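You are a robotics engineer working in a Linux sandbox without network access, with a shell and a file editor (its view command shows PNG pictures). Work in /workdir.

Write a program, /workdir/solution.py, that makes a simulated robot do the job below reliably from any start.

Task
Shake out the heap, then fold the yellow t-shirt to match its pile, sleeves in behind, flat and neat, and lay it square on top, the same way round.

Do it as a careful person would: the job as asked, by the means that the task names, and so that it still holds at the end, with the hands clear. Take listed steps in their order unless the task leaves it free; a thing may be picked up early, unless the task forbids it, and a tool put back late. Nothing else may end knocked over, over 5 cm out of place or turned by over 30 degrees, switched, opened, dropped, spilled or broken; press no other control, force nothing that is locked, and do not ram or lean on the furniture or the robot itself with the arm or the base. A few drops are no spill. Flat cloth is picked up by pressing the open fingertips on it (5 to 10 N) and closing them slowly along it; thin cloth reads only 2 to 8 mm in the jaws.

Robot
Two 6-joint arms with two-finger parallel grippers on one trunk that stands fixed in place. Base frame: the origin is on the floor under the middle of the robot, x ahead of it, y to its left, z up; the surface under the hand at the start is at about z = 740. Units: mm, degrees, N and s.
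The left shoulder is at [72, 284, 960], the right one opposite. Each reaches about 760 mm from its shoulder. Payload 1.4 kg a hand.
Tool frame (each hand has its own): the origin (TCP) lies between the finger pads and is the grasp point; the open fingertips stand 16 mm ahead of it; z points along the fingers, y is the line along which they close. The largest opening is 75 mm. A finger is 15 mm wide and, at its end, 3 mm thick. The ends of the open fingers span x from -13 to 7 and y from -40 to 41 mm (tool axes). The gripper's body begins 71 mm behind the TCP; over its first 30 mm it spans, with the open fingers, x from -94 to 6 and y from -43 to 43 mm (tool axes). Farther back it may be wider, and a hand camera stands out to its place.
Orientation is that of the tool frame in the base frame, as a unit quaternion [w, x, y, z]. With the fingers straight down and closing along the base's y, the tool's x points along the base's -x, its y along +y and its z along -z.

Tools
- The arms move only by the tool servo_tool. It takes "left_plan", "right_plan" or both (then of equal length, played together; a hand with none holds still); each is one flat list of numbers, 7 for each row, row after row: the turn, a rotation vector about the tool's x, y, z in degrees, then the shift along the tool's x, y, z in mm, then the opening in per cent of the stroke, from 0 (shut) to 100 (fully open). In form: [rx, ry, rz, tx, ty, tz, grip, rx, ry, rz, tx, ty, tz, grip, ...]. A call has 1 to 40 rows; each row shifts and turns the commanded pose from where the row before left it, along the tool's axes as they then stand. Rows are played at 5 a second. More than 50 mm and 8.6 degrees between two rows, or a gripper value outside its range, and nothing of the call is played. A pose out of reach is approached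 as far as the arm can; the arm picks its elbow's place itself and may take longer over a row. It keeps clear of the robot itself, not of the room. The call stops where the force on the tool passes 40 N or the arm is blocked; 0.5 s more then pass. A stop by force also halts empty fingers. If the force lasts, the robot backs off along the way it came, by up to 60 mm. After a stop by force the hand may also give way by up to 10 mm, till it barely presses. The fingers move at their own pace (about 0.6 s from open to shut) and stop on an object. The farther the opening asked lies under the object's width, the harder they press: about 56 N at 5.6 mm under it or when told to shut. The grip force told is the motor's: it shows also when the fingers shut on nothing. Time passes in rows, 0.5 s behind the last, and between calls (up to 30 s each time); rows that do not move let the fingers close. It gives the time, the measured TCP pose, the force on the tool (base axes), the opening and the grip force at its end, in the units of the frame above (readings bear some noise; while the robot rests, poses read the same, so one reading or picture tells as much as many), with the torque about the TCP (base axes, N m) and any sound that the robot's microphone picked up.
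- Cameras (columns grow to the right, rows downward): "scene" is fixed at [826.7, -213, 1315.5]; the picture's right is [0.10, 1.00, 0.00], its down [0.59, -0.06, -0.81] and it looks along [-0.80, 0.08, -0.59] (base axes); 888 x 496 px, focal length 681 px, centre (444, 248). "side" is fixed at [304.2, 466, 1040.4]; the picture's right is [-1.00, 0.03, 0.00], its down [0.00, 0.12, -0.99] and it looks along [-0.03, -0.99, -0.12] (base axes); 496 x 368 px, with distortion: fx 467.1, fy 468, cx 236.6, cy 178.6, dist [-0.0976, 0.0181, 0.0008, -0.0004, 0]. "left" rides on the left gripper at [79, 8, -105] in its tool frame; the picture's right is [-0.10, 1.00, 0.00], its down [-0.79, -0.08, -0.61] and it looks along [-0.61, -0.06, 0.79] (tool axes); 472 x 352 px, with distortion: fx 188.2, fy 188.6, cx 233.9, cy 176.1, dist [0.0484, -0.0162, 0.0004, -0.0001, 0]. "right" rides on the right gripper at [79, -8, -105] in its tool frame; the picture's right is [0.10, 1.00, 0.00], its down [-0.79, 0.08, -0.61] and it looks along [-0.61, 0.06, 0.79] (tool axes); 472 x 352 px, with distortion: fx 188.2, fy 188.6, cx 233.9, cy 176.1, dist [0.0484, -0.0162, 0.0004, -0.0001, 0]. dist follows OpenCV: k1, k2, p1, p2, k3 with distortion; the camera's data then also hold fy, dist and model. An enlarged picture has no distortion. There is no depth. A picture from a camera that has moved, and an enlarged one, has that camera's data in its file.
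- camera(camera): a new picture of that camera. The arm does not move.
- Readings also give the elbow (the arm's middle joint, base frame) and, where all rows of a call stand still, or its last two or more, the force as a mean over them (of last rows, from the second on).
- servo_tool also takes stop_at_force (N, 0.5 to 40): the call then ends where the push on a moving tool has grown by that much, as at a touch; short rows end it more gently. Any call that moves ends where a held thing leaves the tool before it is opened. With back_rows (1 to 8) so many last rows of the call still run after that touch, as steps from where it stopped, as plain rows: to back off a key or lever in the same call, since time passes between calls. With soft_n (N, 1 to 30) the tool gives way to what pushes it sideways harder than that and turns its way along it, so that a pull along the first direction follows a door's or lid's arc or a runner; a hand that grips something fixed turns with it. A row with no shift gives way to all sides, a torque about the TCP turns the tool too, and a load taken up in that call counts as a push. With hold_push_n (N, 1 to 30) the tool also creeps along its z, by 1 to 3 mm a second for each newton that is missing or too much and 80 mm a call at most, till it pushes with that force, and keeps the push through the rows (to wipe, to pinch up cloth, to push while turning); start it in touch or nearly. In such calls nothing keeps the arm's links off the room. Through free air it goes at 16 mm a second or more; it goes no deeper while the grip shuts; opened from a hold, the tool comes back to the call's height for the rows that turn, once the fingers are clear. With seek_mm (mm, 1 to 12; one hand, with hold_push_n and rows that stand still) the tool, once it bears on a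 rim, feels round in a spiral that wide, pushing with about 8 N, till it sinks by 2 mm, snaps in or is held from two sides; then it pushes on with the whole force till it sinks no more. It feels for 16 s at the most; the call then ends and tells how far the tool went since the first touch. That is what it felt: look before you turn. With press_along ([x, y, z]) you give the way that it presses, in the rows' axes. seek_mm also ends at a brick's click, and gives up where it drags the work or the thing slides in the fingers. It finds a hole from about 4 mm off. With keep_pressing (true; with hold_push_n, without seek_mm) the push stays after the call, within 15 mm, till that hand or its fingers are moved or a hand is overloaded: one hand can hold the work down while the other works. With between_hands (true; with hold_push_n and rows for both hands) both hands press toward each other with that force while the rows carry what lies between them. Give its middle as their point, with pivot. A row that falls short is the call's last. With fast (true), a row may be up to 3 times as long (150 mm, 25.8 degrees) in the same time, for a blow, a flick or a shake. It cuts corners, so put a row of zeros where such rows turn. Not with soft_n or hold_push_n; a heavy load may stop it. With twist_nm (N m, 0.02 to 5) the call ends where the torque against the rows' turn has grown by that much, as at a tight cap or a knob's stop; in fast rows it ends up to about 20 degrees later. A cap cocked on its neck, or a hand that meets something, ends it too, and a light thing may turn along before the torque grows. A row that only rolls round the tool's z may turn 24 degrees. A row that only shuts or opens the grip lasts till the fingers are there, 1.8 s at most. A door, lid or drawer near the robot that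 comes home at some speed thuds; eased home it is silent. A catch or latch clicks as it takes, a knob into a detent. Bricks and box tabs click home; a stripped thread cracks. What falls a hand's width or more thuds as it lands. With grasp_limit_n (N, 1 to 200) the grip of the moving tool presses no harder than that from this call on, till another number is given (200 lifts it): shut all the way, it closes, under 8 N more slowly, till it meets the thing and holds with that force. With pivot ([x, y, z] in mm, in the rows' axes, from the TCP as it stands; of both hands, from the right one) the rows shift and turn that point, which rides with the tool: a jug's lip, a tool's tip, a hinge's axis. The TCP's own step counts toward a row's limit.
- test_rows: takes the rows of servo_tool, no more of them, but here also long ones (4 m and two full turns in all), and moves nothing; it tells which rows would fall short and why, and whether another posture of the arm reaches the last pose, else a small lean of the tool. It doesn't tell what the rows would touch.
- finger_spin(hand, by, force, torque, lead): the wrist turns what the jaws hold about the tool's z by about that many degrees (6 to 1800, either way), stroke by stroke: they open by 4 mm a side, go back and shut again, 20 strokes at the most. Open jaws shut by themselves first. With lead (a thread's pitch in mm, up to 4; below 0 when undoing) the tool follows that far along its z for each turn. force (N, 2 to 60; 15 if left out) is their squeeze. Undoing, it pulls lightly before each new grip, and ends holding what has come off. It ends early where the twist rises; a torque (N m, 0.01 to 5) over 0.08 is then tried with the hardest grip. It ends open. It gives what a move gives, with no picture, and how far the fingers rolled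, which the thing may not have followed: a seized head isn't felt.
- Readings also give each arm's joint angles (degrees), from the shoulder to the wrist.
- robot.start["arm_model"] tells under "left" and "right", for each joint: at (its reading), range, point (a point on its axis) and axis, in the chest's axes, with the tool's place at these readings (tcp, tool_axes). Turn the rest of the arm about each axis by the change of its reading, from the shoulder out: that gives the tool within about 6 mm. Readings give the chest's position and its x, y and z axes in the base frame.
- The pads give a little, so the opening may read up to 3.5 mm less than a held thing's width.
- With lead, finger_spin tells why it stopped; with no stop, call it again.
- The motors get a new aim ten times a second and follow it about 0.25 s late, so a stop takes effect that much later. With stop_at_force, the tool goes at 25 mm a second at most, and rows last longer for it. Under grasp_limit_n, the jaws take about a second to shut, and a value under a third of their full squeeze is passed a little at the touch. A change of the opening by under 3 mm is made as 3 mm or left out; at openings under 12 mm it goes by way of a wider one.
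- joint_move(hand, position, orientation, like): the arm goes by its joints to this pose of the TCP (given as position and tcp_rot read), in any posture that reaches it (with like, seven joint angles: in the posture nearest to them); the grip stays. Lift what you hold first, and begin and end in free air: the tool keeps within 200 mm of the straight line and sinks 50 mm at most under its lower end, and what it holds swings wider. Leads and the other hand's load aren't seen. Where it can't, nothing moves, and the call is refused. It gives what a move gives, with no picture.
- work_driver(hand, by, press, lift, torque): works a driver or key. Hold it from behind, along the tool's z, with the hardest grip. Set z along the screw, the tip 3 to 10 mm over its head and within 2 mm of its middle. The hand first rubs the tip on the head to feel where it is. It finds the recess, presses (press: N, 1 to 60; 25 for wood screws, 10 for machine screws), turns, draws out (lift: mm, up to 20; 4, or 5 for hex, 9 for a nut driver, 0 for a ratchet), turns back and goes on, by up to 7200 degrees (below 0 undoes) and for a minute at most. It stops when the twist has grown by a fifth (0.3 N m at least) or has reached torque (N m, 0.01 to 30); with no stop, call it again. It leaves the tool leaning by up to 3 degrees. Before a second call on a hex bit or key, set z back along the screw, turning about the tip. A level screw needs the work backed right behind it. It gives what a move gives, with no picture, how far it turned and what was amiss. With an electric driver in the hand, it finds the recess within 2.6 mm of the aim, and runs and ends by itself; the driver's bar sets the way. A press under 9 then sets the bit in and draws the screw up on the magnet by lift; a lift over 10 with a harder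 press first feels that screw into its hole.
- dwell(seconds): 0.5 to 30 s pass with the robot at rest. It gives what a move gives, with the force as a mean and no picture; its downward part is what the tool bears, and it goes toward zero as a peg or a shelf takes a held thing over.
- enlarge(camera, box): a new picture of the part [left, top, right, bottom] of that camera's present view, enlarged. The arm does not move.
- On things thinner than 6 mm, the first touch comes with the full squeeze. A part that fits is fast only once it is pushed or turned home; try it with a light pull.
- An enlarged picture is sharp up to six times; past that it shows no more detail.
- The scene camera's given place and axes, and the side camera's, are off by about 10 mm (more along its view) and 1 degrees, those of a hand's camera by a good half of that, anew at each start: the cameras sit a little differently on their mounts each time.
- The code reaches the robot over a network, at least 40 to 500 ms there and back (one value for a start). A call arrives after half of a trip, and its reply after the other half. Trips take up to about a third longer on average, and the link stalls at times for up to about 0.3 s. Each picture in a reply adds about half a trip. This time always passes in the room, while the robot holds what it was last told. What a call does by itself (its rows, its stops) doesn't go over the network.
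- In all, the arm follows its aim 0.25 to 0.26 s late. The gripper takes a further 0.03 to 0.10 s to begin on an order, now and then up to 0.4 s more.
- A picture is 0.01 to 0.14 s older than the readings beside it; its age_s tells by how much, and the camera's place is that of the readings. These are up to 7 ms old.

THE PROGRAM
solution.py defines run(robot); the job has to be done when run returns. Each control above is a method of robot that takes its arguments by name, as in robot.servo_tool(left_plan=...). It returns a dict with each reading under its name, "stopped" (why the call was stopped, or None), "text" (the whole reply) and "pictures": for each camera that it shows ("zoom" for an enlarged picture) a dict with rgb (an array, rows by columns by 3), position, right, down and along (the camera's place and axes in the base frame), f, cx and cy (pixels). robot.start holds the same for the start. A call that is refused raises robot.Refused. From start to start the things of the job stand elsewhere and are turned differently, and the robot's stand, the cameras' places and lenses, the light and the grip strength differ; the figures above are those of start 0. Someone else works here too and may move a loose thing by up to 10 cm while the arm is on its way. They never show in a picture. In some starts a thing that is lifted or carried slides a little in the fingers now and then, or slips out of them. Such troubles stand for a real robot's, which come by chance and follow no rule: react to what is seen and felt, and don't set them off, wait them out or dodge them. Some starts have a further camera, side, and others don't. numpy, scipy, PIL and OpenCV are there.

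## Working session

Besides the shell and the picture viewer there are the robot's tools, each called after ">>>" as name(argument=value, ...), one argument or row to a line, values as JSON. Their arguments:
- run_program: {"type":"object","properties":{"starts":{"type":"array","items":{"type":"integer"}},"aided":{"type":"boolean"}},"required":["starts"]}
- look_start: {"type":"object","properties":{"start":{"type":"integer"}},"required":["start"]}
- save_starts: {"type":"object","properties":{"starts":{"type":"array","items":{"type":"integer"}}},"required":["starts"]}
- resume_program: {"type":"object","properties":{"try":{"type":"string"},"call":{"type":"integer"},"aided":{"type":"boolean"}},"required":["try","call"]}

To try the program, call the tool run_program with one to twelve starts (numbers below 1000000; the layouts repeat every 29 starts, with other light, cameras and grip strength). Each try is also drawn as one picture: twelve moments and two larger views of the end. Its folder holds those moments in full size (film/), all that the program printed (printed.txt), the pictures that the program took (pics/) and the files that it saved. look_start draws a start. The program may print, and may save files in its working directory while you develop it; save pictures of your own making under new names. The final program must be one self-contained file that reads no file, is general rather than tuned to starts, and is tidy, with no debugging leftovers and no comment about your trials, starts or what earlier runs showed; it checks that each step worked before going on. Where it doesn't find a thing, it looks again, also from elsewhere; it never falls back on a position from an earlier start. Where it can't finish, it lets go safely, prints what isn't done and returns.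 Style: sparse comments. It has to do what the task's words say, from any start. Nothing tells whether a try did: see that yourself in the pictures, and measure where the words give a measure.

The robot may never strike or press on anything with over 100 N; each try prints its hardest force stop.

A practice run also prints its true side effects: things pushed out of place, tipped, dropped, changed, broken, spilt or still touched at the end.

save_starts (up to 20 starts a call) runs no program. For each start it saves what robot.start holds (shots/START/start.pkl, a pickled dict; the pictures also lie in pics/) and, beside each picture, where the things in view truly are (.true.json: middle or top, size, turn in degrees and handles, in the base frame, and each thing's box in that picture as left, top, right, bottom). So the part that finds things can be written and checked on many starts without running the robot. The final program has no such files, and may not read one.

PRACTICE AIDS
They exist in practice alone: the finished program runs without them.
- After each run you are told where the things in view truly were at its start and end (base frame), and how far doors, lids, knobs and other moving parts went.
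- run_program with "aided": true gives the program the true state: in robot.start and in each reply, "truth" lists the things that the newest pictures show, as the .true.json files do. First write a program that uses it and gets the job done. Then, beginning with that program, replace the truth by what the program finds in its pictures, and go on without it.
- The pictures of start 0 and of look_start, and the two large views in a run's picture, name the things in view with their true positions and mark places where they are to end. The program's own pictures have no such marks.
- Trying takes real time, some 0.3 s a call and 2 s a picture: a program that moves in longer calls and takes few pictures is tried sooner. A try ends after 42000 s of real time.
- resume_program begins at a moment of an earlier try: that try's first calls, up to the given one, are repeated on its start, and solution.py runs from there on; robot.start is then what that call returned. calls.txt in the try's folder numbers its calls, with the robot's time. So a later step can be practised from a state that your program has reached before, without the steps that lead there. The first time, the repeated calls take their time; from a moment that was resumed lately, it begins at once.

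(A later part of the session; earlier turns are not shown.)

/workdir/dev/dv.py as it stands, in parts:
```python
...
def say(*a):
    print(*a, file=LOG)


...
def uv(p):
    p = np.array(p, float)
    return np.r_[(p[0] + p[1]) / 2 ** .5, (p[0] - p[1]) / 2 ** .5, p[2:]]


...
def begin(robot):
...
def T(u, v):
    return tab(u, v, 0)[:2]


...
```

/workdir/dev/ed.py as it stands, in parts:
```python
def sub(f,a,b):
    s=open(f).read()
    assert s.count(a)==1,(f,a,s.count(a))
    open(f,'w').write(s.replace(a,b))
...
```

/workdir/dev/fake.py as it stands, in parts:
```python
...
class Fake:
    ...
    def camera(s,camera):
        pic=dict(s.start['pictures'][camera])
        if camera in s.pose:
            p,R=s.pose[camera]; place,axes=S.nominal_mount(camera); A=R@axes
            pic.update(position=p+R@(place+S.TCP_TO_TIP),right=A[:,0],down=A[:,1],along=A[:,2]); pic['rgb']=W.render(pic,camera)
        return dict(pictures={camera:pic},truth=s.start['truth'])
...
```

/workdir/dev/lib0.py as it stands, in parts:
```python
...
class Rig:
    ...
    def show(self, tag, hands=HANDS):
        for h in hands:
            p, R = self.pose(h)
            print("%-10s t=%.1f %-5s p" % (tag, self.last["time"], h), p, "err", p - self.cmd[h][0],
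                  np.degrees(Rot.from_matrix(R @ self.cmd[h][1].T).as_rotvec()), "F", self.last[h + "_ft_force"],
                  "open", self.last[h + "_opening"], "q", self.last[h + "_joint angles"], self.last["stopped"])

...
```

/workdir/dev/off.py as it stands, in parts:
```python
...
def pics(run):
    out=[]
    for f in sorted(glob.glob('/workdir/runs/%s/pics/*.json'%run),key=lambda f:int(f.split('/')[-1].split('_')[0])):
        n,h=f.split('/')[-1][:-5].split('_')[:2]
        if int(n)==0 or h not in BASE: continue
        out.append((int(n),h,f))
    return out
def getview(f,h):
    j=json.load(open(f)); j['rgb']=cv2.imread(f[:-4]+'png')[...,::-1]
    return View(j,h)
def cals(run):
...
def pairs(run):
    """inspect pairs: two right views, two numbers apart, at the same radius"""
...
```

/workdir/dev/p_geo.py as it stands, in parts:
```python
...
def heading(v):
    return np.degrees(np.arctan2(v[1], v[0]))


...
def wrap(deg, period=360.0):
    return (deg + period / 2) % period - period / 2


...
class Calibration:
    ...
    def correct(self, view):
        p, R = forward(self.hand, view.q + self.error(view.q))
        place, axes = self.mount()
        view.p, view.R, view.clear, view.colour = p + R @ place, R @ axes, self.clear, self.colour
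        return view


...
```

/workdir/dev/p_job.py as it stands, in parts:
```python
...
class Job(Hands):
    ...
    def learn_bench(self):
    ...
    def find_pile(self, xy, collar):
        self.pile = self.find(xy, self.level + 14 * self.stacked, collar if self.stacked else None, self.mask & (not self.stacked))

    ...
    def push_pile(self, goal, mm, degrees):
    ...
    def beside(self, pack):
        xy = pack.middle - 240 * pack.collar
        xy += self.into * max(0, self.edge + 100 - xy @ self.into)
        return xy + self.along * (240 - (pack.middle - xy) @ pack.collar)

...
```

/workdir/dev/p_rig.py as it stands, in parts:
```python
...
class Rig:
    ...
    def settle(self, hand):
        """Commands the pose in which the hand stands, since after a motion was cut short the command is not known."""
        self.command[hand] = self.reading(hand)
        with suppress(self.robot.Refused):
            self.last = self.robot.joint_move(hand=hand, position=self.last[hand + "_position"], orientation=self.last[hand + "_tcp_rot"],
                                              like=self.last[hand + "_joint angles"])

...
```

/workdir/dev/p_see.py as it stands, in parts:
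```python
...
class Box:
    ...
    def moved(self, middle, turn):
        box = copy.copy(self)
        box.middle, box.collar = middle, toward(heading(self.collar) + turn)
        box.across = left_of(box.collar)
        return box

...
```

```bash
cd /workdir/dev && cat mk.py e71.py ed.py all.sh final.py; cat offall.py edges.py; ls ../runs | tail -50
```

```text
import sys,base64
# mk.py experiment.py [checkpoint.pkl]
parts=[open('/workdir/dev/'+f).read() for f in ('p_geo.py','p_rig.py','p_see.py','p_hands.py','p_job.py','dv.py')]
res='RESUME = None\n' if len(sys.argv)<3 or sys.argv[2]=='-' else 'RESUME = "%s"\n'%base64.b64encode(open(sys.argv[2],'rb').read()).decode()
extra=''.join(a+'\n' for a in sys.argv[3:])
open('/workdir/solution.py','w').write(''.join(parts)+'\n'+res+extra+open('/workdir/dev/'+sys.argv[1]).read())
compile(open('/workdir/solution.py').read(),'s','exec')


def run(robot):
    g, _ = begin(robot)
    say("    held at [ ]")
    g.find_pile(g.pile.middle, g.pile.collar)
    g.put_pile_back()
    say("END", g.robot.t, "home", uv(g.home.middle), "pile", uv(g.pile.middle), g.home.turn_to(g.pile), g.home.size, g.pile.size)
def sub(f,a,b):
    s=open(f).read()
    assert s.count(a)==1,(f,a,s.count(a))
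    open(f,'w').write(s.replace(a,b))
def cut(f,a,b,new):
    s=open(f).read(); i=s.index(a); j=s.index(b,i) if b else len(s)
    open(f,'w').write(s[:i]+new+s[j:])
G,R,S,H,J='p_geo.py','p_rig.py','p_see.py','p_hands.py','p_job.py'
#!/bin/bash
cd /workdir/dev; for s in ${@:-$(seq 0 28)}; do echo $s; done | xargs -P2 -I{} sh -c 'python3 fake.py {} 2>&1 | tail -2 | cut -c1-230'
# builds the final solution.py
import re,ast,sys
s=''.join(open('/workdir/dev/'+f).read() for f in ('p_geo.py','p_rig.py','p_see.py','p_hands.py','p_job.py'))
def sub(a,b):
    global s
    assert s.count(a)==1,(s.count(a),a)
    s=s.replace(a,b)
s=re.sub(r'(?m)^ *self\.note\(.*\)\n','',s)
sub('\n    def note(self, *what):\n        pass\n','')
sub('except Failed as failure:','except Failed:')
sub('        self.rgb = blend[..., 4:]\n','')
sub('np.dstack([classes(v), v.rgb])','classes(v)')
s='"""Shakes out a heaped t-shirt, folds it to match its pile, and lays it on top."""\n'+s
assert 'note(' not in s and 'uv(' not in s
T=ast.parse(s)
names=[n.name for n in ast.walk(T) if isinstance(n,(ast.FunctionDef,ast.ClassDef))]+[t.id for n in T.body if isinstance(n,ast.Assign) for x in n.targets for t in ast.walk(x) if isinstance(t,ast.Name)]+[(a.asname or a.name) for n in T.body if isinstance(n,(ast.Import,ast.ImportFrom)) for a in n.names]
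print('unused:',[n for n in names if len(re.findall(r'\b%s\b'%n,s))<2])
st={n.attr for n in ast.walk(T) if isinstance(n,ast.Attribute) and isinstance(n.ctx,ast.Store)}; ld={n.attr for n in ast.walk(T) if isinstance(n,ast.Attribute) and isinstance(n.ctx,ast.Load)}
print('attrs never read:',st-ld)
for f in ast.walk(T):
    if isinstance(f,ast.FunctionDef):
        a={n.id for n in ast.walk(f) if isinstance(n,ast.Name) and isinstance(n.ctx,ast.Store)}|{x.arg for x in f.args.args}; b={n.id for n in ast.walk(f) if isinstance(n,ast.Name) and isinstance(n.ctx,ast.Load)}
        if a-b-{'_','self'}: print('unused in',f.name,a-b-{'_','self'})
print(len(s.split('\n')),'lines, longest',max(map(len,s.split('\n'))))
open(sys.argv[1] if len(sys.argv)>1 else '/workdir/solution.py','w').write(s)
from off import *
# offall.py batch which...: which = pack, stack, end
ims=[]
for r in sorted(glob.glob('/workdir/runs/%s'%sys.argv[1]),key=lambda d:int(d.split('start')[1])):
    run=r.split('/')[-1]; PP=pairs(run); last=[n for n,h,f in pics(run) if h=='left'][-1]
    k=next((i for i,(n,V) in enumerate(PP) if n>last),len(PP)-1); txt=run
    for w in sys.argv[2:]:
        (n,V),z={'home':(PP[0],40),'pile':(PP[k-2],40),'pack':(PP[k-1],30),'stack':(PP[k],86),'end':(PP[-1],86)}[w]
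        a=aimpoint(V); b=None
        try:
            b=measure(V,a,z,None,NONE); a=b.middle; txt+=' | %s %s %.0f %s %.2f'%(w,uv(b.middle).round(),(45-heading(b.collar))%360,b.size.round(),b.fill)
        except Failed as e: txt+=' | ?'
        if w in('home','pile'): continue
        c=uv(a); im,pt=tmosaic(V,int(c[0]-130),int(c[0]+130),int(c[1]-130),int(c[1]+130),1,740+z*.8)
        if b: cv2.polylines(im,[np.array([pt(b.place(i*b.size[0]/2,j*b.size[1]/2)) for i,j in((1,1),(1,-1),(-1,-1),(-1,1))])],True,(255,0,0))
        cv2.putText(im,'%s %s'%(run[9:],w),(3,14),0,.5,(255,0,0),1); ims.append(im[:259,:259])
    print(txt,'pushes back',len(PP)-1-k)
sheet(ims,6,'a')
from off import *
ims=[]
for r in sorted(glob.glob('/workdir/runs/%s'%sys.argv[1]),key=lambda d:int(d.split('start')[1])):
    run=r.split('/')[-1]; PP=pairs(run); last=[n for n,h,f in pics(run) if h=='left'][-1]
    k=next((i for i,(n,V) in enumerate(PP) if n>last),len(PP)-1)
    p=measure(PP[k-2][1],aimpoint(PP[k-2][1]),40,toward(-135),NONE)
    m=nearest(pieces(TopView(PP[k][1],55).cloth,12000),p.middle)&grown(nearest(pieces(TopView(PP[k][1],40).cloth,12000),p.middle),3)
    q=(GRID[m]-p.middle)@np.array([p.across,p.collar]).T; lo,hi=np.percentile(q,[0.3,99.7],axis=0)
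    print(run,'edges out (near, far, fold, collar)',np.round([-lo[0]-90,hi[0]-90,-lo[1]-99.5,hi[1]-99.5]))
    im=cv2.imread(sorted(glob.glob(r+'/film/*'))[-1])[...,::-1]
    hsv=cv2.cvtColor(im,cv2.COLOR_RGB2HSV); y=((hsv[...,0]>17)&(hsv[...,0]<35)&(hsv[...,1]>70)&(hsv[...,2]>90)).astype(np.uint8)
    n,lab,st,c=cv2.connectedComponentsWithStats(y); c=c[1+st[1:,4].argmax()]
    im=cv2.resize(cv2.getRectSubPix(np.ascontiguousarray(im),(190,140),tuple(c)),None,fx=2,fy=2,interpolation=cv2.INTER_CUBIC)
    cv2.putText(im,run[9:],(3,14),0,.5,(255,0,0),1); ims.append(im)
sheet(ims,4,'a')
080_start66
080_start68
080_start70
080_start72
080_start80
080_start83
080_start85
081_start60
082_start60
083_start60
084_start60
085_start60
086_start100
086_start101
086_start102
086_start103
086_start104
086_start105
086_start106
086_start107
086_start108
086_start109
086_start110
086_start111
087_start79
088_start79
089_start112
089_start113
089_start114
089_start115
089_start116
089_start117
089_start118
089_start119
089_start121
089_start126
089_start135
089_start137
090_start120
090_start122
090_start123
090_start124
090_start125
090_start127
090_start128
090_start129
090_start132
090_start136
090_start138
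090_start140
```

```bash
cd /workdir/dev && cat off.py story.py mc.py; ls ../runs/090_start132; tail -70 ../runs/090_start132/calls.txt | cut -c1-220
```

```text
from ld import *
import json
def pics(run):
    out=[]
    for f in sorted(glob.glob('/workdir/runs/%s/pics/*.json'%run),key=lambda f:int(f.split('/')[-1].split('_')[0])):
        n,h=f.split('/')[-1][:-5].split('_')[:2]
        if int(n)==0 or h not in BASE: continue
        out.append((int(n),h,f))
    return out
def getview(f,h):
    j=json.load(open(f)); j['rgb']=cv2.imread(f[:-4]+'png')[...,::-1]
    return View(j,h)
def cals(run):
    c='/tmp/cal_%s.pkl'%run
    cal={h:Calibration(h) for h in BASE}
    if os.path.exists(c):
        for h,d in pickle.load(open(c,'rb')).items(): cal[h].__dict__.update(d)
    else:
        calibrate(cal,[getview(f,h) for n,h,f in pics(run)[:20]])
        pickle.dump({h:k.__dict__ for h,k in cal.items()},open(c,'wb'))
    return cal
def pairs(run):
    """inspect pairs: two right views, two numbers apart, at the same radius"""
    cal=cals(run); P=[p for p in pics(run)[20:] if p[1]=='right']; out=[]
    R=[np.linalg.norm(np.array(json.load(open(f))['position'][:2])-BASE['right'][:2]) for n,h,f in P]
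    XY=[np.array(json.load(open(f))['position']) for n,h,f in P]
    for i in range(len(P)-1):
        if P[i+1][0]-P[i][0]<=3 and abs(R[i]-R[i+1])<8 and np.linalg.norm(XY[i]-XY[i+1])>25 and XY[i][2]>1050 and (not out or out[-1][0]!=P[i-1][0]):
            out.append((P[i][0],[cal['right'].correct(getview(f,h)) for n,h,f in P[i:i+2]]))
    return out
NONE=np.zeros(GRID.shape[:2],bool)
def aimpoint(V):
    c=(V[0].p+V[1].p)[:2]/2-BASE['right'][:2]
    return BASE['right'][:2]+unit(c)*np.interp(np.linalg.norm(c)+82,[190,370,540],[270,460,790])
if __name__=='__main__':
    run=sys.argv[1]; PP=pairs(run); ims=[]
    for n,V in PP[:1]+PP[-int(sys.argv[2]):]:
        a=aimpoint(V); z=40 if n==PP[0][0] else float(sys.argv[3])
        try:
            b=measure(V,a,z,None,NONE); a=b.middle; print(n,uv(b.middle),'theta %.0f'%((45-heading(b.collar))%360),b.size,'%.2f'%b.fill)
        except Failed as e: print(n,e)
        c=uv(a); im,pt=tmosaic(V,int(c[0]-150),int(c[0]+150),int(c[1]-150),int(c[1]+150),1,740+z*.8)
        cv2.putText(im,str(n),(3,14),0,.5,(255,0,0),1); ims.append(im[:299,:299])
    sheet(ims,5,'a')
from off import *
run=sys.argv[1]; cal=cals(run)
C=[l.split() for l in open('/workdir/runs/%s/calls.txt'%run)]; T={int(c[0]):float(c[1]) for c in C}; T[0]=0
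P=[(int(c[0]),h,f) for c,(n,h,f) in zip([c for c in C if c[3]=='camera'],pics(run))][20:]; JM={int(c[0]) for c in C if c[3]=='joint_move'}; Z={n:json.load(open(f))['position'][2] for n,h,f in P}
groups=[]
for n,h,f in P:
    if Z[n]<1050: continue
    if groups and n-groups[-1][-1][0]<=2: groups[-1].append((n,h,f))
    else: groups.append([(n,h,f)])
ims=[]; hand={n:h for n,h,f in P}
for g,nx in zip(groups,groups[1:]):
    if len(g)<3: continue
    print(g[0][0],' '.join(hand[k][0].upper() if k in hand else 'JM' if k in JM else '%.1f'%(T[k]-T[k-1]) for k in range(g[-1][0]+1,nx[0][0])))
    im,pt=tmosaic([cal[h].correct(getview(f,h)) for n,h,f in g[:3]],-250,500,280,900,2.5)
    cv2.putText(im,str(g[0][0]),(30,14),0,.5,(255,255,0),1); ims.append(im)
sheet(ims,5,'b')
from ld import *
import zlib,time,re
from multiprocessing import Pool
old={}
exec(compile(''.join(open('/workdir/dev/old/c20a/'+f).read() for f in ('p_geo.py','p_rig.py','p_see.py','p_hands.py','p_job.py')),'o','exec'),old)
def unp(v):
    o=object.__new__(Box); o.__dict__.update(v[1]); return o
def cases():
    C={}
    for r in sorted(glob.glob('/workdir/runs/0[678][076]_start*')):
        if r[14:17] not in ('067','076','077','080'): continue
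        fs=sorted(glob.glob(r+'/c*.pkl'))
        if not fs: continue
        for f in fs[-3:]:
            c=pickle.loads(zlib.decompress(open(f,'rb').read()))['rig']
            if c.get('stacked'):
                C[r[14:]]=dict(home=unp(c['home']),pile=unp(c['pile']),margin=c['margin'],into=c['into'],along=c['along'],edge=c['edge']); break
    return C
def real(pile,seen,push,size,gapmodel,rng):
    side,lever,travel=push
    facing=as_complex(pile.collar)*1j**side; e=(as_complex(seen.middle)-as_complex(pile.middle))/facing
    travel=max(0,travel+[-3,8,0,8][side]-gapmodel(side)+e.real+rng.normal(0,5))
    lever=(lever+e.imag+rng.normal(0,6))*(1 if side%2 else 0.85)
    m,c,*_=pushed(as_complex(pile.middle),as_complex(pile.collar),size,side,np.clip(lever,-60,60),travel)
    return pile.moved(as_point(m)+rng.normal(0,0.045*travel,2),np.angle(c/as_complex(pile.collar),deg=True))
def trial(a):
    name,k,policy=a; c=C[name]; rng=np.random.default_rng(k+100*int(name[9:])); home=c['home']; p=c['pile']
    xy=p.middle+rng.normal(0,15,2)
    if 'near' in policy: xy=xy-c['into']*max(0,p.middle@c['into']-c['edge']-135)
    p=p.moved(xy,rng.normal(0,6)); p.size=np.array([180,185.])
    plan,gm=(old['best_push'],lambda s:8) if 'old' in policy else (lambda *a:best_push(*a)[1],lambda s:8*(s%2))
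    n=d=0
    see=lambda p:p.moved(p.middle+rng.normal(0,5,2),rng.normal(0,3))
    seen=see(p); goal=home.moved(home.middle+(12 if 'old' in policy or 'far' in policy else 0)*c['into'],0)
    D=float(re.search(r'draw([\d.]+)',policy)[1]) if 'draw' in policy else 1e9
    for _ in range(3):
        if best_push(seen,goal,22,14,c["margin"])[0]<D and plan(seen,goal,22,14,c["margin"]) is None: break
        need=best_push(seen,goal,22,14,c["margin"])[0]>D+.9
        effort=lambda way:way.any()*(D+np.linalg.norm(way)/200+abs(way@seen.across)/90)+best_push(seen.moved(seen.middle+way,0),goal,22,14,c['margin'])[0]
        way=min((w for w in [-a*c['along']-b*c['into'] for a in (0,45,70,95,120) for b in (0,45,90)] if not w.any() or need and (seen.middle+w)@c['into']>c['edge']+80),key=effort)
        if way.any(): p=p.moved(p.middle+way+rng.normal(0,8,2),rng.normal(0,8)); seen=see(p); d+=1
        for _ in range(6):
            push=plan(seen,goal,22,14,c['margin'])
            if push is None: break
            p=real(p,seen,push,home.size,gm,rng); n+=1; seen=see(p)
    return np.linalg.norm(p.middle-home.middle),abs(p.turn_to(home)),n,d*10
C=cases()
if __name__=='__main__':
    names=[n for n in C if int(n.split('start')[1])%29 in eval(sys.argv[1])]
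    N=int(sys.argv[2])
    for policy in sys.argv[3:]:
        t=time.time(); R=np.array(Pool(2).map(trial,[(n,k,policy) for n in names for k in range(N)])).reshape(len(names),N,4)
        bad=(R[...,0]>42)|(R[...,1]>25)
        print(policy,R.mean((0,1)),'bad %.3f'%bad.mean(),{n:int(b) for n,b in zip(names,bad.sum(1)) if b},'draws',{n[9:]:round(float(b)/10,1) for n,b in zip(names,R[...,3].mean(1)) if b>1})
calls.txt
film
film.png
pics
printed.txt
solution.py
270 375.2 s servo_tool
271 378.5 s servo_tool
272 379.4 s servo_tool
273 381.4 s servo_tool
274 383.3 s servo_tool
275 383.5 s camera
276 384.9 s servo_tool
277 385.0 s camera
278 388.0 s servo_tool
279 389.3 s servo_tool
280 402.6 s servo_tool
281 404.1 s servo_tool
282 406.9 s servo_tool
283 407.1 s camera
284 408.5 s servo_tool
285 408.7 s camera
286 411.7 s servo_tool
287 413.0 s servo_tool
288 420.6 s servo_tool
289 422.1 s servo_tool
290 424.8 s servo_tool
291 425.0 s camera
292 426.4 s servo_tool
293 426.5 s camera
294 429.1 s servo_tool
295 429.2 s camera
296 430.6 s servo_tool
297 430.8 s camera
298 433.7 s servo_tool
299 435.4 s servo_tool
300 439.7 s servo_tool
301 440.6 s servo_tool
302 442.5 s servo_tool
303 444.2 s servo_tool
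304 444.4 s camera
305 445.8 s servo_tool
306 445.9 s camera
307 447.9 s servo_tool
308 448.1 s camera
309 449.4 s servo_tool
310 449.6 s camera
311 453.4 s servo_tool
312 453.6 s camera
313 453.9 s camera
314 455.9 s servo_tool
315 457.5 s servo_tool
316 458.9 s servo_tool
317 466.2 s servo_tool
318 467.9 s servo_tool
319 469.8 s servo_tool
320 471.9 s servo_tool
321 472.0 s camera
322 473.4 s servo_tool
323 473.6 s camera
324 477.2 s servo_tool
325 478.5 s servo_tool
326 490.9 s servo_tool
327 492.3 s servo_tool
328 494.8 s servo_tool
329 495.0 s camera
330 496.4 s servo_tool
331 496.6 s camera
332 499.5 s servo_tool
333 500.8 s servo_tool
334 505.3 s servo_tool
335 506.9 s servo_tool
336 509.4 s servo_tool
337 509.6 s camera
338 511.0 s servo_tool
339 511.2 s camera
```

```bash
cd /workdir/dev && cat dv.py e63.py; cat p_rig.py
```

```text
# ================================================================ dev only
import pickle, time, base64, zlib, os
np.set_printoptions(precision=0, suppress=True, linewidth=200)
LATER = 0
LOG = open("log.txt", "w", buffering=1)
T0 = time.time()


def say(*a):
    print(*a, file=LOG)


def tab(u, v, z):
    return np.array([(u + v) / 2 ** .5, (u - v) / 2 ** .5, z])


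def uv(p):
    p = np.array(p, float)
    return np.r_[(p[0] + p[1]) / 2 ** .5, (p[0] - p[1]) / 2 ** .5, p[2:]]


STAND = {s: (0, 0) for s in range(29)}
for ss, d in [((6, 16, 26, 27), (0, 50)), ((1, 8, 28), (50, 0)), ((2, 10), (-50, 50)), ((5,), (-50, 100)), ((19, 21), (-100, 50))]:
    for s in ss:
        STAND[s] = d


class Proxy:
    def __init__(self, robot, count=0):
        self.r, self.n, self.start, self.Refused = robot, count, robot.start, robot.Refused
        self.t = robot.start["time"]
        self.truth = {}
        self.piles = None
        self.both = []
        self.take(robot.start)

    def take(self, r):
        piles = [t for t in r.get("truth", []) if "folded" in t["name"]]
        if piles:
            self.piles = max(piles, key=lambda t: t["centre"][2])
            self.both = piles
        for t in r.get("truth", []):
            self.truth[t["name"]] = t

    @property
    def shirt(self):
        return self.truth.get("yellow t-shirt")

    def __getattr__(self, name):
        f = getattr(self.r, name)

        def call(**kw):
            t0 = time.time()
            r = f(**kw)
            self.n += 1
            self.take(r)
            if "time" in r:
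                self.t = r["time"]
            for l in r.get("text", "").split("\n"):
                if "out of reach" in l or "leant" in l:
                    say("   !! call", self.n, l[:170])
            if r.get("stopped"):
                say("   !! call", self.n, name, "stopped:", r["stopped"])
            return r
        return call


def show(g, tag, *hands):
    for h in hands or ["right"]:
        say("%-8s #%d t=%.1f %s" % (tag, g.robot.n, g.robot.t, h[0]), "uv", uv(g.position(h)), "err", uv(g.reading(h)[0] - g.command[h][0]),
            "F", uv(g.force(h)), "open", g.opening(h), "st", g.target(h)[1])


def show_truth(g, tag):
    t = g.robot.shirt
    if t:
        say("==", tag, "#%d" % g.robot.n, "t=%.0f" % g.robot.t, "top", t.get("top_z"), "open", t.get("lies_open"))


def dump(g, tag, views, **more):
    pickle.dump(dict(views=[v.__dict__ for v in views], truth=g.robot.truth, pile=g.robot.piles, cal={h: c.__dict__ for h, c in g.cal.items()}, **more),
                open("v%03d_%s.pkl" % (g.robot.n, tag), "wb"))


def packed(v):
    return ("@" + type(v).__name__, v.__dict__) if isinstance(v, (Box, Shape)) else v


def unpacked(v):
    if isinstance(v, tuple) and v and isinstance(v[0], str) and v[0].startswith("@"):
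        o = object.__new__(globals()[v[0][1:]])
        o.__dict__.update(v[1])
        return o
    return v


def checkpoint(g, **more):
    state = {k: packed(v) for k, v in g.__dict__.items() if k not in ("robot", "last", "cal", "views")}
    data = dict(n=g.robot.n, start=g.robot.number, rig=state, cal={h: c.__dict__ for h, c in g.cal.items()}, truth=g.robot.truth, piles=g.robot.piles,
                last={k: v for k, v in g.last.items() if k not in ("pictures", "arm_model")}, more={k: packed(v) for k, v in more.items()})
    data = pickle.dumps(data)
    if not FAKE:
        open("c%03d.pkl" % g.robot.n, "wb").write(zlib.compress(data))


def begin(robot):
    if RESUME is None:
        p = Proxy(robot)
        p.number = which(robot)
        return Job(p), {}
    c = pickle.loads(zlib.decompress(base64.b64decode(RESUME)))
    p = Proxy(robot, c["n"])
    p.number = c["start"]
    p.truth = {**c["truth"], **p.truth}
    p.piles = p.piles or c["piles"]
    p.start = c["last"]
    g = Job(p)
    g.__dict__.update({k: unpacked(v) for k, v in c["rig"].items()})
    for h in g.cal:
        g.cal[h].__dict__.update(c["cal"][h])
    return g, {k: unpacked(v) for k, v in c["more"].items()}


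def which(robot):
    table = {0: [270.4, -22.9, 985.1, 264.1, -293.0, 982.9], 1: [272.0, -12.9, 985.1, 293.8, -356.4, 983.1], 2: [269.3, -33.0, 985.1, 318.3, -431.6, 983.5], 3: [302.5, 302.1, 981.9, 263.9, -291.6, 982.4], 4: [271.3, -16.7, 985.3, 262.5, -293.9, 982.7], 5: [305.7, 297.9, 982.8, 280.9, -393.2, 983.1], 6: [269.6, -38.9, 985.6, 261.9, -296.2, 983.0], 7: [272.3, -7.2, 985.1, 242.2, -308.6, 1024.0], 8: [271.4, 11.7, 984.9, 280.1, -277.0, 1032.7], 9: [271.4, 1.0, 985.1, 264.3, -290.9, 982.4], 10: [270.7, -20.7, 985.3, 301.9, -360.0, 983.1], 11: [302.8, 299.7, 982.5, 289.8, -335.6, 983.4], 12: [270.1, -32.7, 985.9, 332.1, -344.9, 984.2], 13: [305.6, 301.1, 982.8, 261.7, -361.6, 982.5], 14: [271.6, -1.0, 984.9, 238.6, -362.8, 982.5], 15: [269.9, -14.0, 984.9, 268.6, -288.4, 1009.7], 16: [271.8, -19.9, 985.8, 253.1, -300.3, 1007.7], 17: [271.5, -20.0, 985.6, 266.0, -383.9, 982.8], 18: [272.0, -2.7, 985.1, 249.2, -304.0, 982.5], 19: [274.4, -46.9, 985.1, 323.9, -392.4, 983.3], 20: [271.8, -31.2, 985.5, 328.2, -380.2, 983.2], 21: [305.8, 297.9, 983.9, 331.4, -370.6, 983.3], 22: [271.6, -0.5, 984.9, 245.4, -373.8, 982.6], 23: [269.1, -39.0, 985.7, 280.1, -357.4, 982.8], 24: [272.4, -19.5, 985.5, 270.3, -323.3, 982.4], 25: [305.5, 300.0, 982.4, 279.1, -435.8, 982.9], 26: [270.7, -21.7, 986.0, 247.5, -304.4, 982.6], 27: [270.0, -33.1, 985.9, 244.1, -372.9, 1005.3], 28: [273.0, -19.0, 985.2, 301.4, -407.8, 983.2]}
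    key = np.array(robot.start["left_position"] + robot.start["right_position"])
    return min(table, key=lambda s: np.linalg.norm(key - table[s]))


FAKE = os.getcwd().startswith("/tmp/fake")


def T(u, v):
    return tab(u, v, 0)[:2]


def H(du, dv):
    return heading(T(du, dv))


def note(g, tag, *what):
    if tag == "views":
        if not FAKE:
            dump(g, what[0], what[1])
        t = g.robot.shirt or {}
        say("==", what[0], "#%d t=%.0f real %.0f" % (g.robot.n, g.robot.t, time.time() - T0), "top", t.get("top_z"), "open", t.get("lies_open"),
            *[(*uv(t["centre"][:2]).round().astype(int).tolist(), round((-45 - t["yaw"]) % 360)) for t in g.robot.both if what[0] == "find"])
    elif tag == "snap":
        if not FAKE:
            g.robot.camera(camera="scene")
    elif tag == "checkpoint":
        checkpoint(g)
    elif tag == "box":
        b = what[0]
        say("    box", uv(b.middle), "theta %.0f" % ((45 - heading(b.collar)) % 360), b.size, "fill %.2f" % b.fill)
    elif what and all(isinstance(w, str) and w in BASE for w in what):
        show(g, tag, *what)
    else:
        say("   ", tag, *[np.round(w, 2) if isinstance(w, (float, np.floating)) else np.array(w) if isinstance(w, list) else w for w in what])


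Hands.note = note


import traceback
_plan=Rig.plan
def plan(g,paths,speed,turn):
    try: return _plan(g,paths,speed,turn)
    except Stopped:
        say('CLOSE',[f.name for f in traceback.extract_stack()[-5:-1]],'gap now',gap(g.command))
        for h in BASE: say('   now',h,uv(g.target(h)[0]),g.target(h)[1])
        for h in paths:
            for pt in paths[h]: say('    ',h,None if pt[0] is None else uv(pt[0]),pt[1])
        raise
Rig.plan=plan


def run(robot):
    g, _ = begin(robot)
    g.work()
    say("END", g.robot.t, "home", uv(g.home.middle), "pile", uv(g.pile.middle), g.home.turn_to(g.pile), g.home.size, g.pile.size)


# ---------------------------------------------------------------- moving

BULK = np.array([[82.0, 0, -121], [9, -30, -87], [9, 30, -87], [-80, -30, -90], [-80, 30, -90]])
LEANS = np.array([1.5 * k * sign for k in range(70) for sign in (1, -1)])
BEAM = 175.0
SPHERES = np.array([[-41.0, 0, -140], [-41, 0, -105], [0, 0, -55], [0, 0, -12], [75, 0, -121], [30, 0, -121]])
RADII = np.r_[63, 63, 92, [63.0] * 21, 58, 58, 32, 24, 30, 28]


def reachable(hand, p, R, front=None):
    """Whether the arm takes these poses with its camera and body clear of the table and of the beam that bears the arms."""
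    parts = np.asarray(p)[..., None, :] + BULK @ np.swapaxes(R, -1, -2)
    clear = parts[..., 2] > min(TABLE, np.min(p[..., 2])) + 18
    if front is not None:
        clear |= parts[..., :2] @ front[:2] < front[2] - 35
    clear &= (parts[..., 0] > BEAM) | (parts[..., 2] > 930)
    return (slack(hand, p, R) >= 3) & clear.all(-1)


def lean_for(hand, p, stance, front):
    """The stance, leaning as nearly as it does, in which the arm reaches p; None if there is none."""
    leans = np.clip(stance[0] + LEANS, -50, 100)
    for most in (108, 90):
        side, roll = np.clip(stance[1:], [-75, -most], [75, most])
        good = reachable(hand, p, axes_of(hand, p, (leans, side, roll)), front)
        if good.any():
            return np.array([leans[good.argmax()], side, roll])


def within_reach(hand, p, stance, front):
    """The nearest pose that the arm reaches: first by leaning the tool, then by falling short."""
    p = np.array(p, float)
    for _ in range(80):
        found = lean_for(hand, p, stance, front)
        if found is not None:
            return p, found
        out = p - BASE[hand]
        p = p + 4 * (X if p[0] < BEAM + 40 else unit(out) * np.sign(400 - np.linalg.norm(out)))
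    raise Failed("a pose lies out of reach")


def skeleton(hand, p, R):
    """The middles of spheres that cover the arm and the hand."""
    q = inverse(hand, p, R)[0]
    M = rot(UP, q[0])
    joints = [BASE[hand] - 70 * UP, BASE[hand] + 20 * M[:, 0]]
    for angle, link in zip(q[1:4], LINKS):
        M = M @ rot(Y, angle)
        joints.append(joints[-1] + M @ link)
    return np.vstack([*np.linspace(joints[:-1], joints[1:], 6), p + SPHERES @ R.T])


def clearance(arms, overlap=0):
    """The gap between two skeletons; the hands are slimmer than their spheres, which may overlap."""
    gaps = cdist(*arms) - RADII - RADII[:, None]
    gaps[-len(SPHERES):, -len(SPHERES):] += overlap
    return gaps.min()


def beam_gap(arm):
    gaps = np.hypot(*np.maximum(arm[:, ::2] - [BEAM - 5, 840], 0).T) - RADII
    return gaps[arm[:, 0] > 100].min()


def gap(poses):
    return clearance([skeleton(h, *poses[h]) for h in BASE], 18)


def polar(hand, head, radius, z):
    return np.r_[BASE[hand][:2] + radius * toward(head), z]


class Rig:
    def __init__(self, robot):
        self.robot, self.last = robot, robot.start
        self.cal = {h: Calibration(h) for h in BASE}
        self.front = None
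        self.command = {h: self.reading(h) for h in BASE}
        self.grip = {h: min(100.0, robot.start[h + "_opening"] / 0.75) for h in BASE}

    def reading(self, hand):
        w, x, y, z = self.last[hand + "_tcp_rot"]
        R = Rotation.from_quat([x, y, z, w]).as_matrix()
        return self.last[hand + "_position"] + R @ TCP_TO_TIP, R

    def position(self, hand):
        return self.cal[hand].true_pose(*self.reading(hand))[0]

    def target(self, hand):
        p, R = self.cal[hand].true_pose(*self.command[hand])
        return p, stance_of(hand, p, R)

    def lag(self, hand):
        return self.position(hand) - self.target(hand)[0]

    def force(self, hand):
        return np.array(self.last[hand + "_ft_force"], float)

    def opening(self, hand):
        return self.last[hand + "_opening"]

    def plan(self, paths, speed, turn):
        """Pose and grip of each hand, step by step. A path's points are (position, stance, grip); None keeps the one before."""
        now, steps = {h: np.r_[(*self.target(h), self.grip[h])] for h in paths}, []
        for points in zip(*paths.values()):
            ends = {}
            for h, (p, stance, grip, *_) in zip(paths, points):
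                p, stance = within_reach(h, now[h][:3] if p is None else p, now[h][3:6] if stance is None else stance, self.front)
                ends[h] = np.r_[p, stance, now[h][6] if grip is None else grip]
            count = max([1, *points[0][3:]] + [np.linalg.norm((ends[h] - now[h])[:3]) / speed for h in paths]
                        + [(np.linalg.norm((ends[h] - now[h])[3:6])) / turn for h in paths])
            for k in np.linspace(0, 1, int(np.ceil(count - 0.05)) + 1)[1:]:
                steps.append(self.step({h: now[h] + k * (ends[h] - now[h]) for h in paths}))
            now = ends
        return steps

    def step(self, states):
        """Poses and grips for one step; the left hand leans farther where it has to duck under the right arm."""
        options = []
        for duck in (0, 5, 10, 17, 25, 35):
            options.append({})
            for h, state in states.items():
                p, stance = within_reach(h, state[:3], state[3:6] + duck * X * (h == "left"), self.front)
                options[-1][h] = self.cal[h].read_pose(p, axes_of(h, p, stance)), state[6]
            if self.gap_at(options[-1]) > 16:
                return options[-1]
        best = max(options, key=self.gap_at)
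        if self.gap_at(best) < min(-4, gap(self.command) - 5):
            raise Stopped("the arms would come too close")
        return best

    def gap_at(self, step):
        return gap({**self.command, **{h: pose for h, (pose, _) in step.items()}})

    def rows(self, steps):
        """The steps split as finely as the robot asks, and the servo rows for as many as one call takes."""
        now, fine, rows = dict(self.command), [], {h: [] for h in steps[0]}
        for step in steps:
            moves = {h: (p - now[h][0], rotvec(now[h][1].T @ R)) for h, ((p, R), _) in step.items()}
            parts = 1 + int(np.max(np.linalg.norm(list(moves.values()), axis=2) / [140, 25]))
            for _ in range(parts):
                for h, move in moves.items():
                    (p, R), (shift, spin) = now[h], np.divide(move, parts)
                    rows[h].append([*spin, *(R.T @ shift + TCP_TO_TIP - turned(spin) @ TCP_TO_TIP), step[h][1]])
                    now[h] = p + shift, R @ turned(spin)
                fine.append({h: (now[h], step[h][1]) for h in step})
        return fine, {h + "_plan": np.ravel(r[:40]).tolist() for h, r in rows.items()}

    def room(self, **paths):
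        """The least gap between the arms on the way."""
        try:
            return min(map(self.gap_at, self.plan(paths, 55.0, 12.0)))
        except Failed:
            return -np.inf

    def possible(self, **paths):
        try:
            return "fall short" not in self.robot.test_rows(**self.rows(self.plan(paths, 110.0, 24.0))[1])["text"]
        except (Failed, self.robot.Refused):
            return False

    def go(self, speed=60.0, turn=12.0, guard=None, **paths):
        """Moves one or both hands; raises Stopped if the motion is cut short."""
        steps = self.plan(paths, speed, turn)
        while steps:
            steps, plans = self.rows(steps)
            rows = np.reshape(list(plans.values()), (-1, 7))
            fast = np.linalg.norm(rows[:, :3], axis=1).max() > 8.5 or np.linalg.norm(rows[:, 3:6], axis=1).max() > 49
            self.last = self.robot.servo_tool(fast=bool(fast), **plans, **({"stop_at_force": guard} if guard else {}))
            short = re.search(r"as far as the arm can: row (\d+).*short by ([\d.]+) mm", self.last["text"])
            done = min(int(short.group(1)) if short else 40, len(steps))
            for h, (pose, grip) in steps[done - 1].items():
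                self.command[h], self.grip[h] = pose, grip
            if why := self.last["stopped"]:
                for h in paths:
                    self.grip[h] = 0.0 if self.opening(h) < 12 else min(100.0, self.opening(h) / 0.75)
                    self.settle(h)
                raise Stopped(why)
            for h in re.findall(r"(left|right) hand out of reach", self.last["text"]):
                self.settle(h)
            if short and float(short.group(2)) > 20:
                raise Stopped("a pose was out of reach")
            steps = steps[done:]

    def settle(self, hand):
        """Commands the pose in which the hand stands, since after a motion was cut short the command is not known."""
        self.command[hand] = self.reading(hand)
        with suppress(self.robot.Refused):
            self.last = self.robot.joint_move(hand=hand, position=self.last[hand + "_position"], orientation=self.last[hand + "_tcp_rot"],
                                              like=self.last[hand + "_joint angles"])

    def view(self, hand):
        return self.cal[hand].correct(View(self.robot.camera(camera=hand)["pictures"][hand], hand))

    def look(self, hand, p, stance):
        self.go(**{hand: [(p, stance, 100), (None, None, None)]})
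        return self.view(hand)

    def park(self, hand):
        self.go(**{hand: [(PARKED[hand], (10, 0, 0), 100)]})

    def calibrate(self):
        self.park("left")
        views = [self.look("right", polar("right", *pose[:3]), pose[3:]) for pose in SURVEY["right"]]
        self.park("right")
        views += [self.look("left", polar("left", *pose[:3]), pose[3:]) for pose in SURVEY["left"]]
        self.park("left")
        calibrate(self.cal, views)
        return views


PARKED = {"left": np.array([310.0, 290.0, 985.0]), "right": np.array([280.0, -400.0, 995.0])}
# heading, radius, height; lean, side lean, roll
SURVEY = {
    "right": [(-30, 230, 985, 0, 0, 0), (-25, 330, 995, 5, 15, -50), (-22, 465, 955, 10, 20, -95), (-8, 545, 935, 25, 0, -60),
              (5, 570, 965, 35, -15, 0), (22, 485, 985, 22, -15, 50), (25, 365, 995, 10, -25, 95), (10, 265, 1025, 10, 0, 45),
              (0, 310, 1125, 32, 0, 0), (15, 175, 965, 15, 20, -20), (-15, 205, 925, 10, -20, 25), (0, 325, 925, -15, 0, 0)],
    "left": [(-45, 385, 985, 15, 0, 0), (-42, 525, 965, 25, -20, 60), (-48, 590, 965, 35, -10, 100), (-55, 610, 950, 40, 10, 10),
             (-62, 550, 975, 28, 20, -50), (-62, 445, 1035, 25, 10, -95), (-55, 410, 1115, 38, -15, -20), (-52, 485, 895, 15, 0, 25)],
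}
```

```bash
cd /workdir/dev && python3 off.py 090_start132 12 40 2>&1 | tail -14
```

```text
53 [403.8 683.1] theta 68 [161.5 192.9] 0.95
53 [403.8 683.1] theta 68 [161.5 192.9] 0.95
296 [ 35.4 525.3] theta 194 [170.1 180.4] 0.94
300 [401.8 682.2] theta 67 [162.1 192.2] 0.94
310 [317.2 515.5] theta 68 [163.5 192.1] 0.95
319 [477.6 597.6] theta 149 [164. 178.] 0.97
328 [555.5 586.4] theta 177 [161.1 202.1] 0.94
332 [ 35.8 524.4] theta 194 [170.1 180.5] 0.94
341 [286.4 586.6] theta 176 [165.3 208.1] 0.94
346 [ 35.9 524.8] theta 194 [169.7 180.9] 0.94
360 [291.3 602.9] theta 176 [199.  208.3] 0.93
368 [424.3 652.7] theta 90 [223.4 236.2] 0.86
377 [444.1 686.3] theta 261 [228.1 239.7] 0.86
```

```bash
cd /workdir/dev && cat ld.py && cat > mkck.py <<'EOF'
from off import *
import zlib
# mkck.py RUN CALL out.pkl : a checkpoint from an unaided run
run,call=sys.argv[1],int(sys.argv[2]); cal=cals(run)
views=[cal[h].correct(getview(f,h)) for n,h,f in pics(run)[:20]]
g=object.__new__(Job); g.cal=cal; g.calibrate=lambda:views; PP=pairs(run); g.inspect=lambda xy:PP[0][1]; g.note=lambda *a:None
g.learn_bench()
def packed(v): return ("@" + type(v).__name__, v.__dict__) if isinstance(v, (Box, Shape)) else v
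state={k:packed(v) for k,v in g.__dict__.items() if k not in ('cal','calibrate','inspect','note')}
print(state.keys(),uv(g.home.middle))
data=dict(n=call,start=0,rig=state,cal={h:c.__dict__ for h,c in cal.items()},truth={},piles=None,last=None,more={})
open(sys.argv[3],'wb').write(zlib.compress(pickle.dumps(data)))
EOF
python3 - <<'EOF'
import os; os.chdir('/workdir/dev')
from ed import *
sub('dv.py','    p.start = c["last"]\n','    p.start = c["last"] or robot.start\n')
sub('dv.py','''        g.cal[h].__dict__.update(c["cal"][h])
''','''        g.cal[h].__dict__.update(c["cal"][h])
    if c["last"] is None:
        g.settle("right")
''')
EOF
python3 mkck.py 090_start132 285 /tmp/c132.pkl; grep -n "class Box" -A48 p_see.py; grep -n "^def measure" -A40 p_see.py
```

```text
import pickle,glob,os,sys
import numpy as np, cv2
from vis import sheet
src=''.join(open('/workdir/dev/'+f).read() for f in ('p_geo.py','p_rig.py','p_see.py','p_hands.py','p_job.py') if os.path.exists('/workdir/dev/'+f))
exec(compile(src,'lib','exec'))
np.set_printoptions(precision=1,suppress=True,linewidth=200)
def tab(u,v,z=740): return np.array([(u+v)/2**.5,(u-v)/2**.5,z])
def uv(p):
    p=np.array(p,float); return np.r_[(p[0]+p[1])/2**.5,(p[0]-p[1])/2**.5,p[2:]]
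def load(f):
    d=pickle.load(open(f,'rb'))
    cal={}
    for h,c in d['cal'].items():
        cal[h]=Calibration(h); cal[h].__dict__.update(c)
        if 'gripper' in c: cal[h].clear=ndimage.binary_erosion(~c['gripper'],iterations=4)
    V=[]
    old=cal['right'].x[12]>.2 and 'gripper' in d['cal']['right']
    if old:
        X=pickle.load(open('/workdir/dev/newcal.pkl','rb'))[int(f.split('start')[1].split('/')[0])]
        for h in cal: cal[h].x=X[h]
    for x in d['views']:
        v=View.__new__(View); v.__dict__.update(x); V.append(v)
        if old: cal[v.hand].correct(v)
        if not hasattr(v,'clear'):
            v.clear=cal[v.hand].clear
    for v in V:
        if getattr(v,'colour',None) is None: v.colour=table_colour([w for w in V if w.hand==v.hand],v.clear) if not any(getattr(w,'colour',None) is not None and w.hand==v.hand for w in V) else [w.colour for w in V if getattr(w,'colour',None) is not None and w.hand==v.hand][0]
    d['views']=V; d['cal']=cal
    return d
def tmosaic(views,u0=-250,u1=620,v0=280,v1=980,s=1.5,z=743):
    # table frame picture: u to the left, v upward (as the robot sees it)
    Vv,U=np.meshgrid(np.arange(v1,v0,-s),np.arange(u1,u0,-s),indexing='ij')
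    P=np.stack([(U+Vv)/2**.5,(U-Vv)/2**.5,U*0+z],-1)
    out=np.zeros(U.shape+(3,),np.float32); W=np.zeros(U.shape,np.float32)
    for v in views:
        px=v.project(P).astype(np.float32)
        im=cv2.remap(v.rgb,px[...,0],px[...,1],cv2.INTER_LINEAR).astype(np.float32)
        ok=cv2.remap(v.clear.astype(np.uint8),px[...,0],px[...,1],cv2.INTER_NEAREST)>0
        d=P-v.p; r=np.linalg.norm(d,axis=-1)
        w=ok*((-d[...,2]/r)**2*400/r*(v.K[0,0]/188)**.3)**20
        out+=im*w[...,None]; W+=w
    im=(out/np.maximum(W,1e-30)[...,None]).astype(np.uint8)
    def pt(p):
        q=uv(p); return int((u1-q[0])/s),int((v1-q[1])/s)
    for u in range(int(np.ceil(u0/100))*100,u1,100):
        c=int((u1-u)/s); im[::6,c:c+1]=(255,255,255); cv2.putText(im,str(u),(c,im.shape[0]-3),0,.4,(255,0,0))
    for v in range(int(np.ceil(v0/100))*100,v1,100):
        r=int((v1-v)/s); im[r:r+1,::6]=(255,255,255); cv2.putText(im,str(v),(0,r),0,.4,(255,0,0))
    return im,pt
def drawn(f,truth=True,**kw):
    d=load(f); im,pt=tmosaic(d['views'],**kw)
    t=d['truth'].get('yellow t-shirt')
    if truth and t and 'own_corners' in t:
        for k,c in enumerate(t['own_corners']+[t['neck']]): cv2.circle(im,pt(c),3,[(255,0,0),(255,0,0),(0,0,255),(0,0,255),(255,0,255)][k],-1)
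    cv2.putText(im,f.split('runs/')[-1][:-4],(3,14),0,.5,(255,0,0),1)
    return im

def uvview(img,u0=-250,u1=620,v0=280,v1=980,s=1.5):
    Vv,U=np.meshgrid(np.arange(v1,v0,-s),np.arange(u1,u0,-s),indexing='ij')
    P=(np.stack([(U+Vv)/2**.5,(U-Vv)/2**.5],-1)-ORIGIN)/CELL
    im=cv2.remap(np.clip(img,0,255).astype(np.uint8),P[...,1].astype(np.float32),P[...,0].astype(np.float32),cv2.INTER_LINEAR)
    def pt(p):
        q=uv(p); return int((u1-q[0])/s),int((v1-q[1])/s)
    return im,pt
def edge(m): return m&~ndimage.binary_erosion(m)
def T(u,v): return tab(u,v)[:2]
dict_keys(['front', 'into', 'along', 'edge', 'margin', 'mask', 'middle', 'clutter', 'pile', 'home']) [403.8 683.1]
246:class Box:
247-    """A folded shirt's outline: its middle, the way its collar points, its width and its length."""
248-
249-    def __init__(self, mask, collar):
250-        rim = outline(mask)
251-        angle = cv2.minAreaRect(rim.astype(np.float32))[2]
252-        self.collar = toward(heading(collar) + wrap(angle - heading(collar), 90))
253-        self.across = left_of(self.collar)
254-        low, high = np.percentile(rim @ np.transpose([self.across, self.collar]), [6, 94], axis=0)
255-        self.middle = (low + high) / 2 @ [self.across, self.collar]
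256-        self.size = high - low
257-        self.fill = mask.sum() * CELL ** 2 / np.prod(self.size)
258-
259-    def place(self, across, along):
260-        return self.middle + across * self.across + along * self.collar
261-
262-    def moved(self, middle, turn):
263-        box = copy.copy(self)
264-        box.middle, box.collar = middle, toward(heading(self.collar) + turn)
265-        box.across = left_of(box.collar)
266-        return box
267-
268-    def turn_to(self, other):
269-        return wrap(heading(other.collar) - heading(self.collar))
270-
271-    def between(self, other, k):
272-        return self.moved(self.middle + k * (other.middle - self.middle), k * self.turn_to(other))
273-
274-
275-def nearest(masks, xy):
276-    if not masks:
277-        raise Failed("no yellow cloth is to be seen")
278-    return min(masks, key=lambda m: np.linalg.norm(GRID[m].mean(0) - xy))
279-
280-
281-def measure(views, near, height, collar, other):
282-    """The outline of a flat stack of cloth: what covers both the table and the plane of its top, less the other cloth if they touch."""
283-    low, top = TopView(views, 0.2 * height), TopView(views, 0.8 * height)
284-    for cloth in (low.cloth & top.cloth, low.cloth & top.cloth & ~grown(other, 6)):
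285-        mask = nearest(pieces(grown(grown(cloth, -8), 8), 12000), near)
286-        if mask.sum() * CELL ** 2 < 50000:
287-            break
288-    red, blue = (GRID[layer & mask] for layer in (top.red, top.blue))
289-    if collar is None:
290-        if min(len(red), len(blue)) < 20:
291-            raise Failed("the print on the pile is not to be seen")
292-        collar = left_of(np.linalg.svd(blue - blue.mean(0), full_matrices=False)[2][0])
293-        collar *= np.sign(collar @ (red.mean(0) - blue.mean(0)))
294-    box = Box(mask, collar)
281:def measure(views, near, height, collar, other):
282-    """The outline of a flat stack of cloth: what covers both the table and the plane of its top, less the other cloth if they touch."""
283-    low, top = TopView(views, 0.2 * height), TopView(views, 0.8 * height)
284-    for cloth in (low.cloth & top.cloth, low.cloth & top.cloth & ~grown(other, 6)):
285-        mask = nearest(pieces(grown(grown(cloth, -8), 8), 12000), near)
286-        if mask.sum() * CELL ** 2 < 50000:
287-            break
288-    red, blue = (GRID[layer & mask] for layer in (top.red, top.blue))
289-    if collar is None:
290-        if min(len(red), len(blue)) < 20:
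291-            raise Failed("the print on the pile is not to be seen")
292-        collar = left_of(np.linalg.svd(blue - blue.mean(0), full_matrices=False)[2][0])
293-        collar *= np.sign(collar @ (red.mean(0) - blue.mean(0)))
294-    box = Box(mask, collar)
295-    box.mask, box.red, box.hidden = mask, red, GRID[grown(mask, 8) & (top.quality == 0)]
296-    return box
```

```bash
cd /workdir/dev && cat > e72.py <<'EOF'


def piles(g):
    say("      piles", *[(*uv(t["centre"]).round().astype(int).tolist(), round((-45 - t["yaw"]) % 360)) for t in g.robot.both])
_go = Rig.go
def go(g, speed=60.0, turn=12.0, guard=None, **paths):
    if not guard:
        return _go(g, speed, turn, guard, **paths)
    for pt in paths["right"]:
        _go(g, speed, turn, guard, right=[pt])
        show(g, "step", "right")
        g.robot.camera(camera="scene")
        piles(g)
Rig.go = go
def run(robot):
    g, _ = begin(robot)
    g.mask = g.mask & False
    g.find_pile(T(478, 598), None)
    pack = g.pile.moved(T(35.4, 525.3), wrap(45 - 194 - heading(g.pile.collar)))
    g.push_pile(pack.moved(g.beside(pack) + 100 * (g.along + g.into), 0), 130, 12)
EOF
python3 mk.py e72.py /tmp/c132.pkl
```

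```text
(no output)
```

>>> resume_program(
  try="090_start132",
  call=285,
  aided=true,
)

```text
start 132: the program ran to its end; ended at 438 s after 28 calls; force stops 0; side effects: tee pile was pushed out of place; picture: runs/091_start132/film.png
truly, at the start (base frame, mm): yellow t-shirt middle [436.0, -279.0, 773.0], its own corners (two of the hem, then the upper outer ends) [[361.0, -224.0, 750.0], [400.0, -298.0, 741.0], [445.0, -381.0, 745.0], [468.0, -188.0, 741.0]], the middle of its top edge [524.0, -309.0, 745.0], 21% lying open; steel pot middle [233.0, -502.0, 768.0], turned 135.0 degrees; brass sieve middle [171.0, -543.0, 764.0], turned 135.0 degrees
truly, at the end (base frame, mm): yellow t-shirt middle [418.0, -340.0, 757.0], its own corners (two of the hem, then the upper outer ends) [[385.0, -401.0, 749.0], [378.0, -350.0, 745.0], [398.0, -317.0, 754.0], [392.0, -325.0, 749.0]], the middle of its top edge [337.0, -394.0, 746.0], 26% lying open; door middle [511.0, 511.0, 999.0], turned to 0.0 degrees (shut 0.0, open 100.0); folded yellow t-shirt middle [836.0, -9.0, 770.0], turned 134.0 degrees; folded yellow t-shirt middle [836.0, -15.0, 750.0], turned 141.0 degrees; door lever middle [715.0, 306.0, 1021.0], turned to -0.0 degrees (shut 0.0, open 40.0)
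truly, parts that move: door turns from 0 (shut) to 100 (open) degrees: 0 at the start, 0 to 0 on the way, 0 at the end; door lever turns from 0 (shut) to 40 (open) degrees: -0 at the start, -0 to -0 on the way, -0 at the end
```

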